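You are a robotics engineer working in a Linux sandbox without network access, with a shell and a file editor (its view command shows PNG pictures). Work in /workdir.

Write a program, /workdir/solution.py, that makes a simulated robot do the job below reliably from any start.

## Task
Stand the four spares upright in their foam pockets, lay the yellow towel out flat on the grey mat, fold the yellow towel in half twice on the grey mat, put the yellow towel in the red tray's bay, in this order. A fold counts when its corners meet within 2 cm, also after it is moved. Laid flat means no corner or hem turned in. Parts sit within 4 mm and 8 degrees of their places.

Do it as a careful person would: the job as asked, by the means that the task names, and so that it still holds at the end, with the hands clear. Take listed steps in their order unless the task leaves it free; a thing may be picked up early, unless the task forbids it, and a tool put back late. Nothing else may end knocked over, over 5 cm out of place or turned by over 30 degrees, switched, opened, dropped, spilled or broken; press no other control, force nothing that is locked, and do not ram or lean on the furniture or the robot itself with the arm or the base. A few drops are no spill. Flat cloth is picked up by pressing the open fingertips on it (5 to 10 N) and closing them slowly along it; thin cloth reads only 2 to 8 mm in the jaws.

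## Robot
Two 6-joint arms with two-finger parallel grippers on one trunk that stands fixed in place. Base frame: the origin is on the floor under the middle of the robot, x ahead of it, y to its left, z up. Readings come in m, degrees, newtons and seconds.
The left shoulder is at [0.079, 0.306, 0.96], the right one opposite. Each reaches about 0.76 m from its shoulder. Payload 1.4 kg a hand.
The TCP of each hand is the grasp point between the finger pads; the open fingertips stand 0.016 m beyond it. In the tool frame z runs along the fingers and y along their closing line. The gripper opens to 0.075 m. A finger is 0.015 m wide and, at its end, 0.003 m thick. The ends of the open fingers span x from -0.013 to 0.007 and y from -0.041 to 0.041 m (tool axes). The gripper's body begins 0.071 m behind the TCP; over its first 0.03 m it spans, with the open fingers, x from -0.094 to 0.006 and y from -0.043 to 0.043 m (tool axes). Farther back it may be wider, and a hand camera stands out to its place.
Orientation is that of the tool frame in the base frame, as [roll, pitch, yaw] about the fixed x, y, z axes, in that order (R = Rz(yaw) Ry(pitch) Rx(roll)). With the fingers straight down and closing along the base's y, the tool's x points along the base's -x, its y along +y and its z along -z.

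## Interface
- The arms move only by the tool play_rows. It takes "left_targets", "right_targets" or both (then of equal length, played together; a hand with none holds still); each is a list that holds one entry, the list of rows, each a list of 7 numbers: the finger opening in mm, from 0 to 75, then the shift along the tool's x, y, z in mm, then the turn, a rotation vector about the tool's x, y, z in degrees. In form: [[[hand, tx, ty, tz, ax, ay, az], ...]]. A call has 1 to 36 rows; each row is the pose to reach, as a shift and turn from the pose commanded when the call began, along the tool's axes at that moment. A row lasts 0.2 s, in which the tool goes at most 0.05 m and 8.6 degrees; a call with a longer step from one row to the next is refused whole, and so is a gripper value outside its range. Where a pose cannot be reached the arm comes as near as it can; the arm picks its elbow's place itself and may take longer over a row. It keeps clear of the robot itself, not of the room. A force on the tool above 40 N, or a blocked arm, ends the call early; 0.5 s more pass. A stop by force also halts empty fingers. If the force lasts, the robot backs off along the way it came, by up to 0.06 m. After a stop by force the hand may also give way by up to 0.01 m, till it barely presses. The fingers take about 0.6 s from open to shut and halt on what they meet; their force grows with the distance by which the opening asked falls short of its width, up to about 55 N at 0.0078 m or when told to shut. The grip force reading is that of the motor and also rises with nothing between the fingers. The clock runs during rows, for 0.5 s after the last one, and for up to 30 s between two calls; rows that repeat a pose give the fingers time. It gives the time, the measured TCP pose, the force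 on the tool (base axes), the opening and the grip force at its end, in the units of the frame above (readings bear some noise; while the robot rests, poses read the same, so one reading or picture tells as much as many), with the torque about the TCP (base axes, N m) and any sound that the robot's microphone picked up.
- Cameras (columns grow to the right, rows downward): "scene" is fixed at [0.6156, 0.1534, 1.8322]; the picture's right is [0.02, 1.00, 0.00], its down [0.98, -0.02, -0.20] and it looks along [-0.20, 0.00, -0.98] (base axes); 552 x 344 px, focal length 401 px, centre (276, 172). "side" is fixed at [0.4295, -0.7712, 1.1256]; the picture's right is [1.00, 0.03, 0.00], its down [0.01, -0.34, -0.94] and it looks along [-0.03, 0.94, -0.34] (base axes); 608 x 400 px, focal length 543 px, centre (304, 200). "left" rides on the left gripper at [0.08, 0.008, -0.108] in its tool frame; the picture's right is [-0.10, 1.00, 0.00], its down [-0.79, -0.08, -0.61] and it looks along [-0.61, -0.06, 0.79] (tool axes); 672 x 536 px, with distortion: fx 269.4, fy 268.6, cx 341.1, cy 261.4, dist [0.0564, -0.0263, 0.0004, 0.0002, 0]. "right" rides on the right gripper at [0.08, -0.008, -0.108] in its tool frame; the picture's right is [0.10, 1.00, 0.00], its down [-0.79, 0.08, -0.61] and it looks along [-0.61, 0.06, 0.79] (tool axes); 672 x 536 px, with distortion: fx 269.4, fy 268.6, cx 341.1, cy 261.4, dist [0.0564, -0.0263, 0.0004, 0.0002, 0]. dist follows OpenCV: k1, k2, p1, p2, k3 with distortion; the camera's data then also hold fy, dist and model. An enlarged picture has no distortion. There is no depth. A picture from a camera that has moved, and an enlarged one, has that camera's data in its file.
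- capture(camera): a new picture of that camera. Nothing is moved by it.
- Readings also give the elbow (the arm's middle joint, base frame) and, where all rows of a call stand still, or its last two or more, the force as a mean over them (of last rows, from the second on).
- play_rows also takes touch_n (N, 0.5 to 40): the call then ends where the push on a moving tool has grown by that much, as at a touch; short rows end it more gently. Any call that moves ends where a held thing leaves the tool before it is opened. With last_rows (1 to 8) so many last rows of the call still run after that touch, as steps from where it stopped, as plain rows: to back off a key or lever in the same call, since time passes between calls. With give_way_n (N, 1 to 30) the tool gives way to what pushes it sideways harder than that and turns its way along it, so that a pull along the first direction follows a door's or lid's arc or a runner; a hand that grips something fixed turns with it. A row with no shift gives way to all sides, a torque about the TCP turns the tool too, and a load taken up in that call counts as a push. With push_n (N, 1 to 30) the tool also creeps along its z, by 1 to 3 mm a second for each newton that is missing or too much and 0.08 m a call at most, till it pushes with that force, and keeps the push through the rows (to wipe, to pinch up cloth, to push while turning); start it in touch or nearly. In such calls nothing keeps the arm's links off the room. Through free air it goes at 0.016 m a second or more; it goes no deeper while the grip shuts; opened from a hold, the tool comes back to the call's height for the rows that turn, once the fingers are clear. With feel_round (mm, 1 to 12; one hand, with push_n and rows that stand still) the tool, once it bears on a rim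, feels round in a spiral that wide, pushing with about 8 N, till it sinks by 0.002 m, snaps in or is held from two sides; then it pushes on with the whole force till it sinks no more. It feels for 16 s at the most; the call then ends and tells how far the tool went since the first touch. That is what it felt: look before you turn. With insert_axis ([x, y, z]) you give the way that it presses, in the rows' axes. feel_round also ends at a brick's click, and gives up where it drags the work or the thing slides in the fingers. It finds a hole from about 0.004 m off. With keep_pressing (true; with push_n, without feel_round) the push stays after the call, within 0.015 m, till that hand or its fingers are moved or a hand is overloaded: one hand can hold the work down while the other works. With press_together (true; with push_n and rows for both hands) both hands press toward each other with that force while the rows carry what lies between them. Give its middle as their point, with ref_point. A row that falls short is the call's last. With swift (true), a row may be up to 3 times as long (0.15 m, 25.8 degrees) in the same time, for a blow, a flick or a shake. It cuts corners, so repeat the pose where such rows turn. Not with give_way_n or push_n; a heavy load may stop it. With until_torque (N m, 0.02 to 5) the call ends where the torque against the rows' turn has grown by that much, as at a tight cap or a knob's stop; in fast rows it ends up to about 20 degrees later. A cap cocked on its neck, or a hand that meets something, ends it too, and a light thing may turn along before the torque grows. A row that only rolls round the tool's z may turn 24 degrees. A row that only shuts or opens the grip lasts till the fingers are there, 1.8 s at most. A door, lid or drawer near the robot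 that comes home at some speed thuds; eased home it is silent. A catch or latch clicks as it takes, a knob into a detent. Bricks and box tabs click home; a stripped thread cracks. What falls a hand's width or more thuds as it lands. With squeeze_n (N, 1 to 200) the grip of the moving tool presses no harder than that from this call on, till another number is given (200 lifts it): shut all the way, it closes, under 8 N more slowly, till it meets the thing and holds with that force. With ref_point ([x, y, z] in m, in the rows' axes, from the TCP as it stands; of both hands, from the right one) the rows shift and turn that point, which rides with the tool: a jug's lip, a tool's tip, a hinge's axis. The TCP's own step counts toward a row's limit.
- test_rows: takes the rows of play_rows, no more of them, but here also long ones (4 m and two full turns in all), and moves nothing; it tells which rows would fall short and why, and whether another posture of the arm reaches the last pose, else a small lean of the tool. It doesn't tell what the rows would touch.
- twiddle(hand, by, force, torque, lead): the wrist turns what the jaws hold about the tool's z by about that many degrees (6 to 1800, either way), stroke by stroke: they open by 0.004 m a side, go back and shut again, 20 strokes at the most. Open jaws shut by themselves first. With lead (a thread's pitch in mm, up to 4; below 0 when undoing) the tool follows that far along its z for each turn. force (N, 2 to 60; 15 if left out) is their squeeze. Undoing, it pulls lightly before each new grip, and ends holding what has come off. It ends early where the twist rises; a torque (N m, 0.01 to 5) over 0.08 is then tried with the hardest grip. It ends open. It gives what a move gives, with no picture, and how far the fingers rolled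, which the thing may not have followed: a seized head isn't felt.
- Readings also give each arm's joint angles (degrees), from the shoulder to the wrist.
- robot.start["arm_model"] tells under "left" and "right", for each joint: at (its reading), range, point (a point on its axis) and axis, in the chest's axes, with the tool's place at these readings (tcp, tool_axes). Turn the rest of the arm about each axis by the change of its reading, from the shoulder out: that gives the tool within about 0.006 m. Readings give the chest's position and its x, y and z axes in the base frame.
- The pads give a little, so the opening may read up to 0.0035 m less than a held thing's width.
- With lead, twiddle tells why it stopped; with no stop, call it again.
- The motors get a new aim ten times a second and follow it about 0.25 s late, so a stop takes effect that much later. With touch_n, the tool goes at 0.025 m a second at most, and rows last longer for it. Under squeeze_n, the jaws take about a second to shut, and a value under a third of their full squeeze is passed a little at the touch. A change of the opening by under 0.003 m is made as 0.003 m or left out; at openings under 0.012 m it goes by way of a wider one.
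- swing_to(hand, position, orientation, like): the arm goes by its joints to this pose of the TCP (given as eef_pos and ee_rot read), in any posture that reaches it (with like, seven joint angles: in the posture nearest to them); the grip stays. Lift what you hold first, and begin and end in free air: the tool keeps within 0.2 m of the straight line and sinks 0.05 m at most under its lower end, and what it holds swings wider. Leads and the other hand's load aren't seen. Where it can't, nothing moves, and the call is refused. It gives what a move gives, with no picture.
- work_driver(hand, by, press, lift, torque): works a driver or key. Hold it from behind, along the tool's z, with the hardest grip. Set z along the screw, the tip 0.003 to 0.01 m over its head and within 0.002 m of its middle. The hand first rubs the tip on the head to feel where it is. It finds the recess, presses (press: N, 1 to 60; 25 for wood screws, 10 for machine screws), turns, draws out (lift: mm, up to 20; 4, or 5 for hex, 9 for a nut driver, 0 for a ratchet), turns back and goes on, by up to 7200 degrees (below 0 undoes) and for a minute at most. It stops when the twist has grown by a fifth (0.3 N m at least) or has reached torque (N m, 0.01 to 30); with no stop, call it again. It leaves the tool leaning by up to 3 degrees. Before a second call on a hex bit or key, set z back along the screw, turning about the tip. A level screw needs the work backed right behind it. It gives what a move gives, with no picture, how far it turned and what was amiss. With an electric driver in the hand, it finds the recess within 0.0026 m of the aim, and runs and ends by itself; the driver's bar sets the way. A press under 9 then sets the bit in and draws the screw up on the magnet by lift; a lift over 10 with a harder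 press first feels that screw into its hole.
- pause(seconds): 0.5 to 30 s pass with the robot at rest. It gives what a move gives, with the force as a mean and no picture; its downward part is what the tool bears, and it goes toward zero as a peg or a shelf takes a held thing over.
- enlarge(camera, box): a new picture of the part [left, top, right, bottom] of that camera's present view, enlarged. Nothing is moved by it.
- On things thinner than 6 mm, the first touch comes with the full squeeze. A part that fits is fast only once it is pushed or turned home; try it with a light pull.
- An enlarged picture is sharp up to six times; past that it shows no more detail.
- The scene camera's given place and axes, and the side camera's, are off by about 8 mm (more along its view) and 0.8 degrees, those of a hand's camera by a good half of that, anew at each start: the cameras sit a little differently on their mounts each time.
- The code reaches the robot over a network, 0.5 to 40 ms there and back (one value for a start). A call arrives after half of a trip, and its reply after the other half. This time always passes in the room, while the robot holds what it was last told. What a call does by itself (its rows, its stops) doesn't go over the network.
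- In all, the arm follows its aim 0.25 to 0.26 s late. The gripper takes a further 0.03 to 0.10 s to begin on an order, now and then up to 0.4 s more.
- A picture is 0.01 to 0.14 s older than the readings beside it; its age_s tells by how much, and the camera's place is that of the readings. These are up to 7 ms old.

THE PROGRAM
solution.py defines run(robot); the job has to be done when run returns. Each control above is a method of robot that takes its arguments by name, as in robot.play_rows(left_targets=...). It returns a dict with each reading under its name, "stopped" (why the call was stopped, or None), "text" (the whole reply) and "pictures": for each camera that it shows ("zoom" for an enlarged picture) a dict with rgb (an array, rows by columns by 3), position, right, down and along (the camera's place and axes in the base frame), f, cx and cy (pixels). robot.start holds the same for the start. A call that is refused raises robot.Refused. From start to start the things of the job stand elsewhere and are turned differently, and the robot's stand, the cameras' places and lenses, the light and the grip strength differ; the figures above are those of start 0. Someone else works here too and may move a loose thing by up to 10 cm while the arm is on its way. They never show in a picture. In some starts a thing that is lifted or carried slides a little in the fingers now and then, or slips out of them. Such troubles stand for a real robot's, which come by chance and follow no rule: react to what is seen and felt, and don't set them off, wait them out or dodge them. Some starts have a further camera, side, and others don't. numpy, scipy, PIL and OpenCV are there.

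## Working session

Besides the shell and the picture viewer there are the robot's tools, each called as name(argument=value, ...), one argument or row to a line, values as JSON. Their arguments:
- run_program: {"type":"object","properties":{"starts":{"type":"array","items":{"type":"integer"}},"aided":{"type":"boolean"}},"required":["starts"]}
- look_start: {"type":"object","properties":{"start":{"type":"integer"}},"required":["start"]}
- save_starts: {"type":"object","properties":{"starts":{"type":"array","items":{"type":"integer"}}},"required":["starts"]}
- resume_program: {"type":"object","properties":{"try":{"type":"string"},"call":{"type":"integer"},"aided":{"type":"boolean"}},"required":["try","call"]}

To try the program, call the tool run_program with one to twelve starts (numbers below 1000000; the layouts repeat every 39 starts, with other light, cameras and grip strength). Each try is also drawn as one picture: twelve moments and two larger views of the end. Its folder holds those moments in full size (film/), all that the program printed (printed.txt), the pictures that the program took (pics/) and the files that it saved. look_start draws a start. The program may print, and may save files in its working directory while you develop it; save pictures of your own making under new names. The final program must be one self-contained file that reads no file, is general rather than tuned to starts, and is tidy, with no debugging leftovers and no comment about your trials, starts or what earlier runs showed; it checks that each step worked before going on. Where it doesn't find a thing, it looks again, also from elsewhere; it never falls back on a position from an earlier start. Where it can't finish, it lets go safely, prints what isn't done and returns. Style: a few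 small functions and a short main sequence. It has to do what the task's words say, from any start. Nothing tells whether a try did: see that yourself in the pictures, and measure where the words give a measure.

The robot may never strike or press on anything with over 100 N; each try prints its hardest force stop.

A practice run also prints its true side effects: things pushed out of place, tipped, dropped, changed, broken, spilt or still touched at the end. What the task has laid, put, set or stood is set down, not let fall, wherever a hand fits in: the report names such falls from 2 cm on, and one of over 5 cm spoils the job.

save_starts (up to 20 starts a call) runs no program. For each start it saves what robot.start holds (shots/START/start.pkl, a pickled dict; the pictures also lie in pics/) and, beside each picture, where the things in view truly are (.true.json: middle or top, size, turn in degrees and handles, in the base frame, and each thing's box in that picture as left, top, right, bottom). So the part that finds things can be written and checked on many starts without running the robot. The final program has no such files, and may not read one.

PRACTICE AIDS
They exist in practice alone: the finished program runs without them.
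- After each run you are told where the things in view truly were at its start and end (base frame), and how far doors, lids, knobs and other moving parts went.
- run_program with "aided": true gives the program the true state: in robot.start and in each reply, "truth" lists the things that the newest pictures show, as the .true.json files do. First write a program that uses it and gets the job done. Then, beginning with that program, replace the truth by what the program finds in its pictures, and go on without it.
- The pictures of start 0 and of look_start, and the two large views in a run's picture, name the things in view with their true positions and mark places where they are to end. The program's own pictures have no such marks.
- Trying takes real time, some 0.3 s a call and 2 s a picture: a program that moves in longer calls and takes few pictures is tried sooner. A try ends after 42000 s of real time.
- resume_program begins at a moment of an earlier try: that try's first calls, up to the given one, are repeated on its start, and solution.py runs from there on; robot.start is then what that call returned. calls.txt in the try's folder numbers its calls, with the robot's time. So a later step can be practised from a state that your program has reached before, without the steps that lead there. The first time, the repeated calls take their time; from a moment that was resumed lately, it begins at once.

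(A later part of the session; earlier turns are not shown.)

```bash
cd /workdir && cat src/a_base.py src/b_sight.py src/c_arm.py
```

```text
"""Stands four spares in their foam pockets, then spreads, folds and stows the yellow towel."""
import contextlib
import copy
import functools
import itertools

import cv2
import numpy as np
from scipy import ndimage
from scipy.optimize import lsq_linear
from scipy.spatial.transform import Rotation
import pickle, time  #dbg
LOG = []  #dbg
def note(*words):  #dbg
    if not LOG: LOG.append(open('log.txt', 'a', buffering=1)); np.set_printoptions(precision=4, suppress=True, linewidth=220)  #dbg
    print(*words, file=LOG[0])  #dbg

HANDS = ("left", "right")
SIDE, OTHER = {"left": 1, "right": -1}, {"left": "right", "right": "left"}
X, Y, Z = np.eye(3)

# Sizes in metres.
TABLE, TABLE_SIZE, TABLE_SHIFT = 0.735, (0.58, 1.2), 0.05
MAT_SIZE = (0.45, 0.70)
TRAY_SIZE, TRAY_RIM = (0.36, 0.23), TABLE + 0.030
BAY_SIZE, BAY_SHIFT, BAY_FLOOR = (0.27, 0.224), 0.042, TABLE + 0.004
FOAM_SIZE, FOAM_SHIFT, FOAM_TOP, POCKET_FLOOR = (0.084, 0.224), -0.135, TABLE + 0.020, TABLE + 0.006
BOARD_SIZE, BOARD_TOP = (0.32, 0.13), TABLE + 0.009
DECK_SIZE, DECK_TOP, TRAVEL = (0.35, 0.88), 0.865, 0.91
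FINGERTIP = 0.016


class Trouble(Exception):
    """A step could not be done."""


# ---------------------------------------------------------------- geometry

def norm(v):
    return float(np.linalg.norm(v))


def first(items):
    return items[0]


def unit(v):
    return np.asarray(v, float) / max(norm(v), 1e-9)


def turn(vector):
    return cv2.Rodrigues(np.asarray(vector, float))[0]


def angle_of(R):
    return Rotation.from_matrix(R).as_rotvec()


def aligned(a, b):
    """The least turn that brings direction a to direction b."""
    return turn(unit(np.cross(a, b)) * np.arctan2(norm(np.cross(a, b)), a @ b))


def heading(yaw):
    return np.array([np.cos(yaw), np.sin(yaw), 0.0])


def bearing(v):
    return float(np.arctan2(v[1], v[0]))


def at_height(p, z):
    return np.array([p[0], p[1], z], float)


def tilt(axis):
    return float(np.arccos(np.clip(axis[2], -1, 1)))


def compose(a, b):
    """Pose b, which is given in the frame of pose a, in the base frame."""
    return a[0] + a[1] @ b[0], a[1] @ b[1]


def inverse(pose):
    return -pose[1].T @ pose[0], pose[1].T


def placed(pose, points):
    return pose[0] + points @ pose[1].T


def raised(pose, height):
    return pose[0] + height * Z, pose[1]


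def shifted(pose, change, pivot):
    """A pose moved by change[:3] and turned about the pivot by change[3:]."""
    Q = turn(change[3:])
    return pivot + change[:3] + Q @ (pose[0] - pivot), Q @ pose[1]


def hand_down(closing, pitch=0.0):
    """The tool with its fingers down and closing along a level line, pitched about that line."""
    y = unit(at_height(closing, 0))
    return turn(-y * pitch) @ np.c_[np.cross(y, -Z), y, -Z]


class Rect:
    """A level rectangle; its first axis points along yaw."""

    def __init__(self, centre, yaw, size):
        self.centre, self.yaw, self.size = np.array(centre, float), yaw, np.array(size, float)
        self.axes = turn(Z * yaw)
        self.pose = self.centre, self.axes

    def point(self, a, b, up=0.0):
        return self.centre + self.axes @ [a, b, up]

    def local(self, points):
        return (np.asarray(points) - self.centre) @ self.axes

    def outside(self, points):
        """How far points lie beyond the outline; negative inside."""
        return (np.abs(self.local(points)[..., :2]) - self.size / 2).max(-1)

    def corners(self):
        return np.array([self.point(*self.size * signs / 2) for signs in ((-1, -1), (1, -1), (1, 1), (-1, 1))])


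# ---------------------------------------------------------------- pictures

GREY, DARK, WHITE, WOOD, RED, PALE, YELLOW, AMBER, GREEN, NAVY, BLUE, UNSEEN = (1 << i for i in range(12))
DULL, ANY = GREY | DARK | WHITE, UNSEEN - 1


class View:
    """A picture with its camera, and a colour class for each pixel."""

    def __init__(self, picture, pose=None):
        self.picture, self.rgb = picture, picture["rgb"].astype(np.float32)
        self.pose = pose or self.stated_pose(picture)
        self.focal = np.array([picture["f"], picture.get("fy", picture["f"])])
        self.middle = np.array([picture["cx"], picture["cy"]]) - 0.5
        self.dist = np.array(picture.get("dist", np.zeros(5)), float)
        self.limit = np.array(self.rgb.shape[1::-1]) - 1

    @staticmethod
    def stated_pose(picture):
        u, _, v = np.linalg.svd(np.c_[picture["right"], picture["down"], picture["along"]])
        return np.array(picture["position"], float), u @ v

    def project(self, points, pose=None):
        eye, R = pose or self.pose
        P = (np.asarray(points, float) - eye) @ R
        flat = np.clip(P[..., :2] / np.maximum(P[..., 2:], 1e-6), -3, 3)
        x, y = flat[..., 0], flat[..., 1]
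        r = np.minimum(x * x + y * y, 2.8)
        k1, k2, p1, p2, _ = self.dist
        g = 1 + k1 * r + k2 * r * r
        bent = [x * g + 2 * p1 * x * y + p2 * (r + 2 * x * x), y * g + p1 * (r + 2 * y * y) + 2 * p2 * x * y]
        return np.stack(bent, -1) * self.focal + self.middle

    def rays(self, pixels):
        K = np.array([[self.focal[0], 0, self.middle[0]], [0, self.focal[1], self.middle[1]], [0, 0, 1]])
        flat = cv2.undistortPoints(np.asarray(pixels, float).reshape(-1, 1, 2), K, self.dist).reshape(-1, 2)
        return np.c_[flat, np.ones(len(flat))] @ self.pose[1].T

    def on_level(self, pixels, z):
        rays = self.rays(pixels)
        return self.pose[0] + rays * ((z - self.pose[0][2]) / rays[:, 2])[:, None]

    def holds(self, pixels, margin=0):
        return ((pixels >= margin) & (pixels <= self.limit - margin)).all(-1)

    def sample(self, image, pixels):
        at = np.asarray(pixels, np.float32)
        grid = at.reshape(-1, at.shape[-2], 2)
        values = cv2.remap(image, grid[..., 0], grid[..., 1], cv2.INTER_LINEAR, borderMode=cv2.BORDER_REPLICATE)
        return values.reshape(at.shape[:-1] + image.shape[2:])

    def classes_at(self, pixels):
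        i = np.clip(np.rint(pixels), 0, self.limit).astype(int)
        return np.where(self.holds(pixels), self.classes[i[..., 1], i[..., 0]], UNSEEN)

    def tones(self):
        light = np.log(cv2.GaussianBlur(self.rgb, (0, 0), 0.8) + 4)
        return np.dstack([light[..., 0] - light[..., 1], light[..., 2] - light[..., 1], light[..., 1]])

    def find_grey(self, centre, size):
        """The tone of the mat, which is sought in a square round the centre."""
        pixels = self.project(level_grid(centre, (size, size), 0.016).reshape(-1, 3))
        seen = self.sample(self.tones(), pixels)[self.holds(pixels)]
        seen = seen[(np.abs(seen[:, 0] + 0.06) < 0.15) & (seen[:, 1] > -0.08) & (seen[:, 1] < 0.4)]
        if len(seen) < 10:
            raise Trouble("the mat is not in view")
        return np.median(seen[seen[:, 2] > np.percentile(seen[:, 2], 90) - 0.45], 0)

    def classify(self, grey):
        """Sorts the pixels by their colour relative to that of the mat."""
        self.grey, self.tone = grey, self.tones() - np.float32(grey)
        red, blue, bright = self.tone.transpose(2, 0, 1)
        rules = {RED: (red > 0.5) & (blue > -0.5) & (bright + red > -1.2), YELLOW: (blue < -0.6) & (red > 0.05),
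                 AMBER: (blue < -0.47) & (red > 0.25), GREEN: (red < -0.45) & (blue < -0.25),
                 BLUE: (blue > 0.3) & (blue + 0.55 * red > 0.21) | (blue > 0.42),
                 NAVY: (blue > 0.18) & (red < -0.13), DARK: bright < -0.8, PALE: (red < -0.06) & (blue < -0.05),
                 WOOD: (blue < -0.19) & (red > 0.04), WHITE: (blue < 0.25 * (bright - 0.3).clip(-0.2)) & (red < 0.14)}
        self.classes = np.select(list(rules.values()), list(rules), GREY).astype(np.int16)
        return self

    def edge_offsets(self, pixels, normals, inner, outer, reach):
        """How far along each normal the picture changes from the inner colours to the outer ones.

        Where the outer colours include the inner ones, it has to get brighter."""
        steps = np.arange(-reach - 4, reach + 5)
        probes = pixels[:, None] + steps[None, :, None] * normals[:, None]
        classes, colours = self.classes_at(probes), self.sample(self.rgb, probes)
        before, after = classes & inner[:, None] > 0, classes & outer[:, None] > 0
        slope = np.zeros(classes.shape)
        slope[:, 1:-1] = np.linalg.norm(colours[:, 2:] - colours[:, :-2], axis=2)
        score = slope / (1 + (steps / (0.7 * reach + 1)) ** 2)
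        score[:, 4:-4] *= before[:, 1:-7] & before[:, 2:-6] & after[:, 6:-2] & after[:, 7:-1]
        score[:, 1:-1] *= (inner & ~outer > 0)[:, None] | (colours[:, 2:, 1] > colours[:, :-2, 1])
        rows, peak = np.arange(len(pixels)), score[:, 4:-4].argmax(1) + 4
        a, b, c = (slope[rows, peak + k] for k in (-1, 0, 1))
        return steps[peak] + np.clip(0.5 * (a - c) / np.minimum(a - 2 * b + c, -1e-3), -1, 1), score[rows, peak] > 3


def level_grid(centre, size, step):
    a, b = (np.arange(-s / 2, s / 2 + 1e-6, step) for s in size)
    return centre + np.stack(np.meshgrid(a, b, [0], indexing="ij"), -1)[:, :, 0]


def outline(rect, inner, outer, eye=None, heights=(TABLE,) * 4, step=0.008):
    """Edge samples of a rectangle: rows of point, step to the next, inner and outer colours.

    With an eye, the sides that face it are taken at these heights."""
    rows, corners = [], rect.corners()
    for a, b, height in zip(corners, np.roll(corners, -1, 0), heights):
        points = np.linspace(a, b, round(norm(b - a) / step + 0.1))[1:-1]
        if eye is not None and (eye - a) @ np.cross(b - a, Z) > 0:
            points[:, 2] = height
        rows.append(np.c_[points, np.tile([*(points[1] - points[0]), inner, outer], (len(points), 1))])
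    return np.vstack(rows)


def tray_edges(tray, eye, step=0.008):
    foam = Rect(at_height(tray.point(FOAM_SHIFT, 0), FOAM_TOP), tray.yaw, FOAM_SIZE)
    return np.vstack([outline(tray, RED, DULL | WOOD, eye, step=step),
                      outline(foam, DULL, RED, eye, (TRAY_RIM, BAY_FLOOR, TRAY_RIM, TRAY_RIM), step)])


def fit_edges(view, model, prior, reaches):
    """Finds the parameters with which model(parameters), a camera pose and edge samples, fits the view.

    Returns them with their covariance and the indices of the samples that agree."""
    x, stiffness = np.zeros(len(prior)), np.linalg.inv(prior)
    for reach in reaches:
        pose, edges = model(x)
        pixels = view.project(edges[:, :3], pose)
        along = view.project(edges[:, :3] + 0.1 * edges[:, 3:6], pose) - pixels
        normals = along[:, ::-1] * [-1, 1] / np.linalg.norm(along, axis=1, keepdims=True).clip(1e-9)
        offsets, found = view.edge_offsets(pixels, normals, *edges[:, 6:].T.astype(int), reach)
        nudged = (model(x + d) for d in np.eye(len(x)) * 1e-6)
        moves = [((view.project(e[:, :3], p) - pixels) * normals).sum(1) / 1e-6 for p, e in nudged]
        misfit, J, step = -offsets[found], np.transpose(moves)[found], np.zeros(len(x))
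        for share in (0.5, 0.35, 0.25, 0.18, 0.18):
            error, scale = misfit + J @ step, max(0.6, reach * share)
            weight = 1 / (2 * scale * (1 + (error / scale) ** 2)) ** 2
            H = J.T @ (J * weight[:, None]) + stiffness
            step -= np.linalg.solve(H, J.T @ (weight * error) + stiffness @ (x + step))
        x = x + step
    return x, np.linalg.inv(H), np.flatnonzero(found)[np.abs(misfit + J @ step) < 0.4 * reach]


def spread(*sigmas):
    return np.diag(np.hstack(sigmas).astype(float) ** 2)


def find_rect(view, size, z, own, around):
    """The rectangle of this size, in front of the robot, that best holds its own colours within the others."""
    step, rim = 0.005, 7
    centre = np.array([0.45, 0.1, z])
    cells = np.rint(np.array(size) / step).astype(int)
    best = -np.inf, None
    for yaw in np.radians(np.arange(-87, 91, 3)):
        grid = centre + level_grid(np.zeros(3), (1.4, 1.4), step) @ turn(Z * yaw).T
        classes = view.classes_at(view.project(grid))
        score = ((classes & own > 0).astype(np.float32) - (classes & around > 0)) * (grid[..., 0] > 0.17)
        inside, ringed = (cv2.boxFilter(score, -1, tuple((cells + k)[::-1].tolist()), normalize=False,
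                                        borderType=cv2.BORDER_CONSTANT) for k in (0, 2 * rim))
        total = inside - (ringed - inside).clip(0) - 0.7 * (ringed - inside).clip(max=0)
        peak = np.unravel_index(total.argmax(), total.shape)
        if total[peak] > best[0]:
            best = total[peak], Rect(grid[peak], yaw, size)
    return best[1]


class Bench:
    """Where the mat, the tray and the board lie, and where the scene camera truly is."""

    def __init__(self, picture):
        view = View(picture)
        view.classify(view.find_grey([0.45, 0.1, TABLE], 0.5))
        self.mat = find_rect(view, MAT_SIZE, TABLE, GREY, WOOD)
        self.grey = view.classify(view.find_grey(self.mat.centre, 0.42)).grey
        self.eye = view.pose
        self.find_loose(view)
        self.refine(view, camera=1.0)

    def follow(self, view):
        """Finds the tray and the board anew if a scene view no longer shows them where they were."""
        strange = [np.mean(view.classes_at(view.project(placed(rect.pose, level_grid(0 * Z, rect.size, 0.01))))
                           & (WOOD | GREY) > 0) for rect in (self.bay, self.board)]
        if strange[0] > 0.1 or strange[1] > 0.15:
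            note("MOVED", strange)  #dbg
            self.find_loose(view)
        self.refine(view, camera=0.01)

    def find_loose(self, view):
        self.tray = find_rect(view, TRAY_SIZE, TRAY_RIM, RED, GREY | WOOD)
        self.board = find_rect(view, BOARD_SIZE, BOARD_TOP, PALE, GREY | WOOD)

    @property
    def foam(self):
        return Rect(at_height(self.tray.point(FOAM_SHIFT, 0), FOAM_TOP), self.tray.yaw, FOAM_SIZE)

    @property
    def bay(self):
        return Rect(at_height(self.tray.point(BAY_SHIFT, 0), BAY_FLOOR), self.tray.yaw, BAY_SIZE)

    def edges(self, eye, rects=None):
        mat, tray, board = rects or (self.mat, self.tray, self.board)
        return np.vstack([outline(mat, DULL, WOOD), outline(board, PALE | WHITE, GREY | DARK | WOOD),
                          tray_edges(tray, eye)])

    def refine(self, view, camera):
        def guess(x):
            rects = [Rect(r.centre + [a, b, 0], r.yaw + c, r.size)
                     for r, (a, b, c) in zip((self.mat, self.tray, self.board), x[6:].reshape(3, 3))]
            return shifted(self.eye, x[:6], self.eye[0]), rects

        def model(x):
            pose, rects = guess(x)
            return pose, self.edges(self.eye[0], rects)

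        prior = spread([0.01 * camera] * 3, [0.014 * camera] * 3, [0.02, 0.02, 0.05] * 3)
        self.eye, (self.mat, self.tray, self.board) = guess(fit_edges(view, model, prior, (12, 8, 5, 3, 3))[0])


# ---------------------------------------------------------------- arms

JOINTS = [0, 1, 3, 4, 5, 6]
BACKLASH = np.radians([0.22, 0.0, 0.0, 0.2, 0.0, 0.47])
SLACK = np.radians([0.3, 1.32, 0.95, 0.8, 0.5, 0.5]) + BACKLASH  # how far a joint trails its command
< truncated lines 356-449 >
...lag + self.strain + self.sag, *(self.stated.range + [[0.01], [-0.01]]))
            poses.append(self.stated.pose(told)[0])
        self.lag, self.play = lag, BACKLASH * np.clip(lag / SLACK, -1, 1)
        return poses

    def row(self, pose, opening):
        (p0, R0), (p, R) = self.command, pose
        shift = R0.T @ (p - p0 - FINGERTIP * (R - R0)[:, 2])
        return np.r_[opening * 1000, shift * 1000, np.degrees(angle_of(R0.T @ R))].tolist()

    def camera(self, picture):
        """The camera's believed pose, and how it depends on the errors."""
        (eye, axes), (p, R) = View.stated_pose(picture), self.reading
        mount = R.T @ (eye - p), R.T @ axes
        mount = shifted(mount, self.error[12:], mount[0])
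        (p, R), J = self.true.pose(self.q)
        eye = p + R @ mount[0]
        slopes = np.c_[lever(eye - p) @ J, lever(eye - self.base), np.kron(np.eye(2), R)]
        return (eye, R @ mount[1]), slopes

    def finger_offset(self, pictures):
        """How far from their stated place, in tool axes, the pictures show the ends of the open fingers."""
        view, (p, R) = View(pictures[-1]), self.reading
        light = cv2.GaussianBlur(np.float32([picture["rgb"] for picture in pictures]).max((0, 3)), (0, 0), 0.5)
        ends = np.array([p + R @ [0.007, side * (self.width / 2 + 0.0015), 0] for side in (-1, 1)])
        patch, found = np.stack(np.meshgrid(np.arange(-30, 30, 0.25), np.arange(-26, 36, 0.25)), -1), []
        for pixel in view.project(ends):
            values = view.sample(light, pixel + patch)
            blobs = ndimage.label(values < np.percentile(values, [4, 50]).mean())[0]
            rows, columns = np.nonzero(blobs == np.bincount(blobs[-1], blobs[-1] > 0).argmax())
            found.append(pixel + [patch[0, columns[rows < rows.min() + 6], 0].mean(), patch[rows.min(), 0, 1]])
        a, b = view.rays(found)
        depths = np.linalg.lstsq(np.c_[-a, b], ends[1] - ends[0], rcond=None)[0]
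        return R.T @ (view.pose[0] + np.c_[a, b] @ depths / 2 - ends.mean(0))

    def learn_fingers(self, offset):
        slopes = np.c_[np.zeros((3, 12)), -lever(np.array([-0.075, 0, 0.124]))[:3]]
        left_over = spread([0.0006] * 3)
        self.learn(slopes, slopes @ self.doubt @ slopes.T + left_over, offset - slopes @ self.error, left_over)

    def learn(self, slopes, prior, change, left_over):
        """Kalman update from a fit that began with this prior and ended at change with left_over doubt."""
        gain = self.doubt @ slopes.T @ np.linalg.inv(prior)
        self.error = self.error + gain @ change
        self.doubt = self.doubt - gain @ (prior - left_over) @ gain.T
        self.true = Chain(self.start, self.hand, self.error[:12])
        self.pose = self.true.pose(self.q)[0]


def lever(arm):
    """How a small shift and turn about a pivot move a point at this distance from it."""
    return np.block([[np.eye(3), np.cross(np.eye(3), arm).T], [np.zeros((3, 3)), np.eye(3)]])


def between(a, b, share):
    return a[0] + (b[0] - a[0]) * share, a[1] @ turn(angle_of(a[1].T @ b[1]) * share)


def around(base, a, b, share):
    """A point on the way from a to b, which is straight except where it would pass close to the base."""
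    p = a + (b - a) * share
    out, least = at_height(p - base, 0), min(0.22, norm((a - base)[:2]), norm((b - base)[:2]))
    return p + unit(out) * max(0.0, least - norm(out))


def rows_needed(a, b):
    return max(norm(b[0] - a[0]) / 0.046, norm(angle_of(a[1].T @ b[1])) / 0.146)


class Rig:
    """The robot: moves both arms in the frame of the bench, and takes located pictures."""

    def __init__(self, robot):
        self.robot, self.t = robot, 0.0
        self.arm = {hand: Arm(robot.start, hand) for hand in HANDS}
        self.scene = robot.start["pictures"]["scene"]
        self.bench, self.terrain, self.spares, self.missed = None, None, make_spares(), []

    def call(self, control, **arguments):
        try:
            reply = getattr(self.robot, control)(**arguments)
        except self.robot.Refused as refusal:
            raise Trouble(f"the robot refused {control}: {refusal}") from refusal
        if "left_eef_pos" in reply:
            for arm in self.arm.values():
                arm.read(reply)
                if reply.get("stopped"):
                    arm.command, arm.strain = arm.reading, np.zeros(6)
        self.last = reply  #dbg
        self.t = reply.get("t", self.t)
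        if "truth" in reply: self.truth = {**getattr(self, "truth", {}), **{t["name"]: t for t in reply["truth"]}}  #dbg
        return reply

    def play(self, paths, openings=None, forces=None, **options):
        """Follows joint paths of equal length."""
        count = len(next(iter(paths.values())))
        plans, rows = {}, {hand: [] for hand in paths}
        for hand, path in paths.items():
            arm = self.arm[hand]
            push = np.broadcast_to((forces or {}).get(hand, 0.0), (count, 3))
            plans[hand] = [arm.command] + arm.commands(path, push)
            arm.aim = arm.true.pose(path[-1])[0]
        for i in range(count):
            parts = int(max(rows_needed(*plan[i:i + 2]) for plan in plans.values())) + 1
            for hand, plan in plans.items():
                opening = openings[hand][i] if openings else self.arm[hand].opening
                rows[hand] += [(between(*plan[i:i + 2], (k + 1) / parts), opening) for k in range(parts)]
        while rows[hand]:
            turned = [max(norm(self.arm[h].row(*rows[h][k])[4:]) for h in rows) for k in range(len(rows[hand]))]
            length = min(36, np.argmax(np.r_[turned, 180] > 165))
            self.send({h: r[:length] for h, r in rows.items()}, **options)
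            rows = {h: r[length:] for h, r in rows.items()}
        for hand in paths: a = self.arm[hand]; note(f"   t={self.t} {hand} p={a.pose[0]} e={np.round((a.pose[0] - a.aim[0]) * 1000, 1)} r={np.degrees(angle_of(a.pose[1] @ a.aim[1].T)).round(1)} tilt={np.degrees(tilt(-a.pose[1][:, 2])):.0f} F={a.force} w={a.width} g={a.squeeze} dq={np.degrees(a.q - paths[hand][-1]).round(1)}")  #dbg

    def send(self, rows, **options):
        """Plays one call of poses with openings, and makes sure that it ran to its end."""
        targets = {hand + "_targets": [[self.arm[hand].row(*row) for row in rows[hand]]] for hand in rows}
        reply = self.call("play_rows", **targets, **options)
        short = any("out of reach" in key for key in reply)
        for hand, (*_, (pose, opening)) in rows.items():
            self.arm[hand].opening = opening
            if short:
                self.regain(hand)
            elif not reply["stopped"]:
                self.arm[hand].command = pose
        if short or reply["stopped"]:
            note("SHORT" if short else "STOP", self.t, reply["stopped"], [v for k, v in reply.items() if "out of reach" in k])  #dbg
            raise Trouble("a move was stopped" if reply["stopped"] else "an arm cannot go there")

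    def regain(self, hand):
        """Commands a hand to where it is, since a call that fell short leaves its last command unknown."""
        arm = self.arm[hand]
        p, R = arm.command = raised(arm.reading, 0.004)
        arm.strain, angles = np.zeros(6), Rotation.from_matrix(R).as_euler("xyz", degrees=True)
        with contextlib.suppress(Trouble):
            self.call("swing_to", hand=hand, position=(p - FINGERTIP * R[:, 2]).tolist(), orientation=angles.tolist(),
                      like=arm.angles)

    def move(self, ways, step=0.04, swing=False, opening=None, **options):
        """Takes each hand through its poses: along straight lines, or round its base with swing."""
        ways = {hand: way if isinstance(way, list) else [way] for hand, way in ways.items()}
        paths = {hand: [self.arm[hand].q] for hand in ways}
        legs = list(zip(*ways.values()))
        for goals in legs:
            ends = {}
            for hand, goal in zip(ways, goals):
                chain = self.arm[hand].true
                ends[hand] = [(q, chain.pose(q)[0]) for q in (paths[hand][-1], chain.solve(goal))]
            length = max(max(norm(b[0] - a[0]) / step, np.abs(q1 - q0).max() / 0.14)
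                         for (q0, a), (q1, b) in ends.values())
            shares = np.linspace(0, 1, int(length) + 2)[1:]
            if goals is legs[-1] and length * step > 0.012:
                shares = np.r_[shares[:-1], 1 - shares[0] * np.array([0.4, 0.12, 0])]
            for hand, ((q0, a), (q1, b)) in ends.items():
                chain = self.arm[hand].true
                for share in shares:
                    q, p = q0 + (q1 - q0) * share, a[0] + (b[0] - a[0]) * share
                    if swing:
                        p = around(self.arm[hand].base, a[0], b[0], share)
                    paths[hand].append(chain.solve((p, chain.pose(q)[0][1]), q, chain.safe))
        for hand in ways if opening is not None else ():
            self.arm[hand].opening = opening
        self.play({hand: path[1:] for hand, path in paths.items()}, **options)

    def travel(self, goals, height=TRAVEL, **options):
        """Goes up to a safe height, across, and down to the goals."""
        ways = {}
        for hand, (p, R) in goals.items():
            here, turned = self.arm[hand].pose
            ways[hand] = [(at_height(here, max(here[2], height)), turned), (at_height(p, max(p[2], height)), R), (p, R)]
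        legs = [k for k in range(3) if k == 1 or any(
            norm(way[k][0] - (way[1][0] if k else self.arm[hand].pose[0])) > 0.005 for hand, way in ways.items())]
        self.move({hand: [way[k] for k in legs] for hand, way in ways.items()}, 0.045, swing=True, **options)

    def settle(self, goals, tolerance=0.0015, tries=2):
        """Repeats the move until the hands have got there."""
        for _ in range(tries):
            off = {hand: goal for hand, goal in goals.items() if norm(self.arm[hand].pose[0] - goal[0]) > tolerance}
            if not off:
                return
            self.move(off)

    def lift(self, hands, height, **options):
        self.move({h: (self.arm[h].pose[0] + height * Z, self.arm[h].aim[1]) for h in hands}, **options)

    def grip(self, hands, opening, **options):
        targets = {hand + "_targets": [[[opening * 1000] + [0.0] * 6]] for hand in hands}
        self.call("play_rows", **targets, **options)
        for hand in hands:
            self.arm[hand].opening = opening
        note("   grip", self.t, [(self.arm[h].width, self.arm[h].squeeze) for h in hands], self.last["stopped"])  #dbg

    def park(self, hands=HANDS):
        """Swings the hands aside, out of the scene camera's view of the bench."""
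        ways = {}
        for hand in hands:
            out = heading({"left": 1.33, "right": -0.26}[hand])
            goal = at_height(self.arm[hand].base + 0.22 * out, 0.98)
            if norm(self.arm[hand].pose[0] - goal) > 0.02:
                ways[hand] = goal, hand_down(np.cross(Z, out))
        if ways:
            self.travel(ways)

    def look(self, hand):
        """A picture from a hand, located on the bench by its edges; this also corrects the arm's model."""
        arm = self.arm[hand]
        picture = self.call("capture", camera=hand)["pictures"][hand]
        drift = min(1.0, np.abs(arm.q - arm.q_seen).max() / 0.5)
        arm.doubt, arm.q_seen = arm.doubt + drift * spread([0.004] * 6, [0.001] * 3, [0] * 9), arm.q
        pose, slopes = arm.camera(picture)
        prior = slopes @ arm.doubt @ slopes.T + spread([0.0005] * 3, [0.002] * 3)
        view, edges = View(picture, pose), self.bench.edges(pose[0])
        arm.grey = view.classify(view.find_grey(self.bench.mat.centre, 0.42) if arm.grey is None else arm.grey).grey
        reaches = (48, 32, 20, 12, 6, 3) if np.trace(prior[3:, 3:]) > 0.03 ** 2 else (16, 10, 6, 3)
        change, left_over, agreeing = fit_edges(view, lambda x: (shifted(pose, x, pose[0]), edges), prior, reaches)
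        before = arm.pose  #dbg
        if len(agreeing) >= 20:
            arm.learn(slopes, prior, change, left_over)
            view.pose = shifted(pose, change, pose[0])
        note("   look", hand, len(agreeing), "d", ((arm.pose[0] - before[0]) * 1000).round(1), np.degrees(change[3:]).round(1), "sd", (np.sqrt(np.diag(left_over))[:3] * 1000).round(1))  #dbg
        self.keep(picture, view, hand)  #dbg
        return view

    def get_bearings(self):
        """Finds the bench, and from above it where each hand and its fingertips truly are."""
        self.park()
        self.bench = Bench(self.call("capture", camera="scene")["pictures"]["scene"])
        pictures = {hand: [] for hand in HANDS}
        for ahead, aside, up, twist in ((-0.1, 0.16, 0.2, 0.3), (-0.05, 0.15, 0.13, -0.3), (-0.08, 0.15, 0.11, 0.1)):
            middle = self.bench.mat.centre + [ahead, -0.03, up]
            self.move({h: (middle + SIDE[h] * aside * Y, hand_down(heading(np.pi / 2 - SIDE[h] * twist)))
                       for h in HANDS}, 0.045, swing=True, opening=0.075)
            for hand in HANDS:
                pictures[hand].append(self.look(hand).picture)
        for hand, arm in self.arm.items():
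            arm.learn_fingers(arm.finger_offset(pictures[hand]))
            note("FINGERS", hand, (arm.finger_offset(pictures[hand]) * 1000).round(1))  #dbg

    def enlarge(self, camera, view, centre, radius):
        """An enlarged picture of what a camera, located by this view, sees around a point."""
        pixels = view.project(centre + radius * np.r_[view.pose[1].T[:2], -view.pose[1].T[:2]])
        box = np.clip([pixels.min(0), pixels.max(0)], 0, view.limit + 1).round().astype(int)
        if (box[1] - box[0]).min() < 10:
            raise Trouble("a place is out of the camera's view")
        picture = self.call("enlarge", camera=camera, box=box.ravel().tolist())["pictures"]["zoom"]
        pose = view.pose[0], view.pose[1] @ View.stated_pose(view.picture)[1].T @ View.stated_pose(picture)[1]
        closer = View(picture, pose).classify(self.bench.grey if camera == "scene" else view.grey)
        self.keep(picture, closer, "zoom" if camera == "scene" else "near")  #dbg
        return closer

    def overview(self, centre, radius):
        return self.enlarge("scene", View(self.scene, self.bench.eye), centre, radius)

    def keep(self, picture, view, tag):  #dbg
        self.kept = getattr(self, "kept", 0) + 1  #dbg
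        pickle.dump(dict(picture=picture, pose=view.pose, grey=view.grey, spares={s.name: s.pose for s in self.spares}, bench=dict(eye=self.bench.eye, **{n: (r.centre, r.yaw, r.size) for n, r in vars(self.bench).items() if isinstance(r, Rect)}), t=self.t, truth=getattr(self, "truth", None), arms={h: dict(pose=a.pose, reading=a.reading, width=a.width, error=a.error) for h, a in self.arm.items()}), open(f"v{self.kept:03d}_{tag}.pkl", "wb"))  #dbg
        note("   view", self.kept, tag)  #dbg
```

```bash
cd /workdir && sed -n 1,105p src/c_arm.py; cat src/d_room.py
```

```text
# ---------------------------------------------------------------- arms

JOINTS = [0, 1, 3, 4, 5, 6]
BACKLASH = np.radians([0.22, 0.0, 0.0, 0.2, 0.0, 0.47])
SLACK = np.radians([0.3, 1.32, 0.95, 0.8, 0.5, 0.5]) + BACKLASH  # how far a joint trails its command
STIFFNESS = np.array([80.0, 80.0, 80.0, 10.0, 10.0, 10.0])       # N m per radian


class Chain:
    """The kinematics of one arm, up to the middle between its fingertips."""

    def __init__(self, start, hand, error=np.zeros(12)):
        model, chest = start["arm_model"][hand], np.array(start["chest position"])
        points, axes = np.array(model["point"])[JOINTS] + chest, np.array(model["axis"])[JOINTS]
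        tool = Rotation.from_matrix(np.transpose(model["tool_axes"])).as_matrix()
        self.home = np.radians(model["at"])[JOINTS] - error[:6]
        self.range = np.radians(model["range"])[JOINTS].T
        self.safe = self.range + np.radians([[1, 1, 20, 1, 1, 1], [-1] * 6])
        self.easy = self.range + np.radians([[4, 4, 30, 4, 4, 4], [-4] * 6])
        self.tip = shifted((model["tcp"] + chest + FINGERTIP * tool[:, 2], tool), error[6:], points[0])
        self.points = np.array([shifted((p, tool), error[6:], points[0])[0] for p in points])
        self.axes = np.array([turn(error[9:]) @ unit(a) for a in axes])

    def pose(self, q):
        """The fingertip pose at these joint angles, and its Jacobian."""
        R, t, points, axes = np.eye(3), np.zeros(3), [], []
        for point, axis, angle in zip(self.points, self.axes, q - self.home):
            points.append(R @ point + t)
            axes.append(R @ axis)
            R = R @ turn(axis * angle)
            t = points[-1] - R @ point
        p = R @ self.tip[0] + t
        return (p, R @ self.tip[1]), np.c_[np.cross(axes, p - points), axes].T

    def solve(self, goal, q=None, limits=None):
        """Joint angles that reach the goal's position and, as nearly as the arm can, its orientation."""
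        low, high = self.easy if limits is None else limits
        q = np.clip(self.guess(goal) if q is None else q, low, high)
        for weights in np.repeat([[1.0, 0.02], [1.0, 0.007]], 3, axis=1):
            for _ in range(30):
                (p, R), J = self.pose(q)
                error = np.r_[weights * np.r_[goal[0] - p, angle_of(goal[1] @ R.T)], np.zeros(6)]
                slopes = np.r_[J * weights[:, None], 0.07 * weights[3] * np.eye(6)]
                step = lsq_linear(slopes, error, (low - q, high - q), "bvls").x
                q = q + step * min(1, 0.3 / (np.abs(step).max() + 1e-9))
                if np.abs(step).max() < 3e-4:
                    break
        return q

    def guess(self, goal):
        q = np.radians([0.0, 45, 80, 50, 90, 0])
        q[0] = bearing(goal[0] - self.points[0]) * self.axes[0, 2]
        (_, R), J = self.pose(q)
        q[5] = angle_of(goal[1] @ R.T) @ J[3:, 5]
        return q


class Arm:
    """One arm: its readings, what it was last told, and what its camera has shown of its errors."""

    def __init__(self, start, hand):
        self.start, self.hand = start, hand
        self.stated = self.true = Chain(start, hand)
        self.base = self.stated.points[0]
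        # Errors of the six joints, of the base's pose and of the camera's mount.
        self.error = np.zeros(18)
        self.doubt = spread([0.015] + [0.035] * 5, [0.015, 0.015, 0.004], [0.004, 0.004, 0.012],
                            [0.005] * 3, [0.006] * 3)
        self.play, self.strain, self.sag = np.zeros(6), np.zeros(6), np.radians([0, -0.22, -0.25, 0, 0, 0])
        self.read(start)
        self.command, self.aim, self.q_seen = self.reading, self.pose, self.q
        self.opening, self.grey = 0.075, None

    def read(self, reply):
        R = Rotation.from_euler("xyz", reply[self.hand + "_ee_rot"], degrees=True).as_matrix()
        self.reading = reply[self.hand + "_eef_pos"] + FINGERTIP * R[:, 2], R
        self.angles = [float(angle) for angle in reply[self.hand + "_joint angles"]]
        self.q = self.stated.solve(self.reading, np.radians(self.angles)[JOINTS], self.stated.range) - self.play
        self.pose = self.true.pose(self.q)[0]
        self.width, self.squeeze = reply[self.hand + "_grip_width"], reply[self.hand + "_gripper_force"]
        self.force = np.array(reply[self.hand + "_force"])

    def nearest(self, goal):
        """The pose that the arm would take for this goal."""
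        return self.true.pose(self.true.solve(goal))[0]

    def reaches(self, goal, slant=0.02):
        p, R = self.nearest(goal)
        return norm(p - goal[0]) < 0.002 and norm(angle_of(R @ goal[1].T)) < slant

    def commands(self, path, forces):
        """Poses to command so that the soft joints follow the path and press with these forces."""
        lag = self.stated.solve(self.command, self.q, self.stated.range) - self.q - self.strain - self.sag
        lag = np.clip(lag, -1.6 * SLACK, 1.6 * SLACK)
        low, high, poses = np.minimum(-SLACK, lag), np.maximum(SLACK, lag), []
        for before, q, force in zip([self.q] + path, path, forces):
            lag = np.clip(lag + 12 * (q - before), low, high)
            self.strain = self.true.pose(q)[1][:3].T @ force / STIFFNESS
            told = np.clip(q + lag + self.strain + self.sag, *(self.stated.range + [[0.01], [-0.01]]))
            poses.append(self.stated.pose(told)[0])
        self.lag, self.play = lag, BACKLASH * np.clip(lag / SLACK, -1, 1)
        return poses



# ---------------------------------------------------------------- room for the hands

@functools.cache
def hand_points(opening):
    """Points on the outside of a hand, in tool axes from the middle between its fingertips."""
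    points = [[0.087 + a, b, -0.133 + c] for a, b, c in 0.017 * np.r_[np.eye(3), -np.eye(3)]]
    points += [[x, 0, -0.135] for x in (0.02, 0.045)]
    for up in (0.0, 0.008, 0.016, 0.026, 0.04, 0.056, 0.071):
        back, thick = np.interp(up, [0, 0.04, 0.058, 0.071], [0.009, 0.04, 0.06, 0.094]), 0.003 + 0.54 * up
        for x in np.linspace(0.007, -back, 2 + int(back / 0.012)):
            points += [[x, side * (opening / 2 + t), -up] for side in (-1, 1) for t in (0, thick / 2, thick)]
    points += [[x, y, -0.08] for x in (-0.094, -0.044, 0.006) for y in (-0.043, 0, 0.043)]
    points += [[-0.044 + 0.035 * a, 0.035 * b, -up] for a, b, _ in map(heading, range(6)) for up in (0.13, 0.19)]
    return np.array(points)


class Terrain:
    """A map of the heights on the bench."""

    STEP, MIDDLE, SIZE = 0.002, np.array([0.5, 0.1, TABLE]), (1.0, 1.6)

    def __init__(self, bench, spares):
        self.grid = level_grid(self.MIDDLE, self.SIZE, self.STEP)
        self.table = Rect(bench.mat.point(TABLE_SHIFT, 0), bench.mat.yaw, TABLE_SIZE)
        walled = np.abs(self.table.local(self.grid)[..., 1]) > TABLE_SIZE[1] / 2 + 0.01
        self.tops = np.where(walled, TABLE + 0.17, TABLE).astype(np.float32)
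        for rect in (bench.board, bench.tray, bench.foam, bench.bay, Rect(DECK_TOP * Z, 0, DECK_SIZE)):
            self.cover(rect.corners(), rect.centre[2])
        for spare in spares:
            self.cover(placed(bench.foam.pose, section(spare.size + 0.005) + spare.pocket * Y), POCKET_FLOOR)

    def cells(self, points):
        cells = np.rint((np.asarray(points)[..., :2] - self.grid[0, 0, :2]) / self.STEP).astype(np.int32)
        return np.clip(cells, 0, np.subtract(self.tops.shape, 1), dtype=np.int32)

    def cover(self, points, top):
        cv2.fillConvexPoly(self.tops, cv2.convexHull(self.cells(points)[:, ::-1].copy()), float(top))

    def heap_up(self, view, colour, height):
        """Adds the heaps of cloth of this colour that a view shows."""
        mask = (view.classes_at(view.project(self.grid + 0.015 * Z)) & colour > 0).astype(np.uint8)
        mask = cv2.morphologyEx(mask, cv2.MORPH_CLOSE, np.ones((5, 5)))
        depth = cv2.distanceTransform(cv2.morphologyEx(mask, cv2.MORPH_OPEN, np.ones((13, 13))), cv2.DIST_L2, 3)
        self.tops = np.maximum(self.tops, TABLE + np.minimum(height, np.sqrt(depth * self.STEP * 2.2 * height)))

    def including(self, spares):
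        terrain = copy.copy(self)
        terrain.tops = self.tops.copy()
        for points in (placed(spare.pose, spare.hull) for spare in spares if spare.pose):
            terrain.cover(points, points[:, 2].max())
        return terrain

    def at(self, points):
        cells = self.cells(points)
        return self.tops[cells[..., 0], cells[..., 1]]

    def gaps(self, points, margin=0.0):
        """How high points are above the highest ground within a margin."""
        shifts = margin * np.array([X, Y, -X, -Y]) if margin else [0.0]
        return points[..., 2] - np.max([self.at(points + shift) for shift in shifts], 0)

    def hides(self, points):
        return self.gaps(points, 0.006) < -0.004
```

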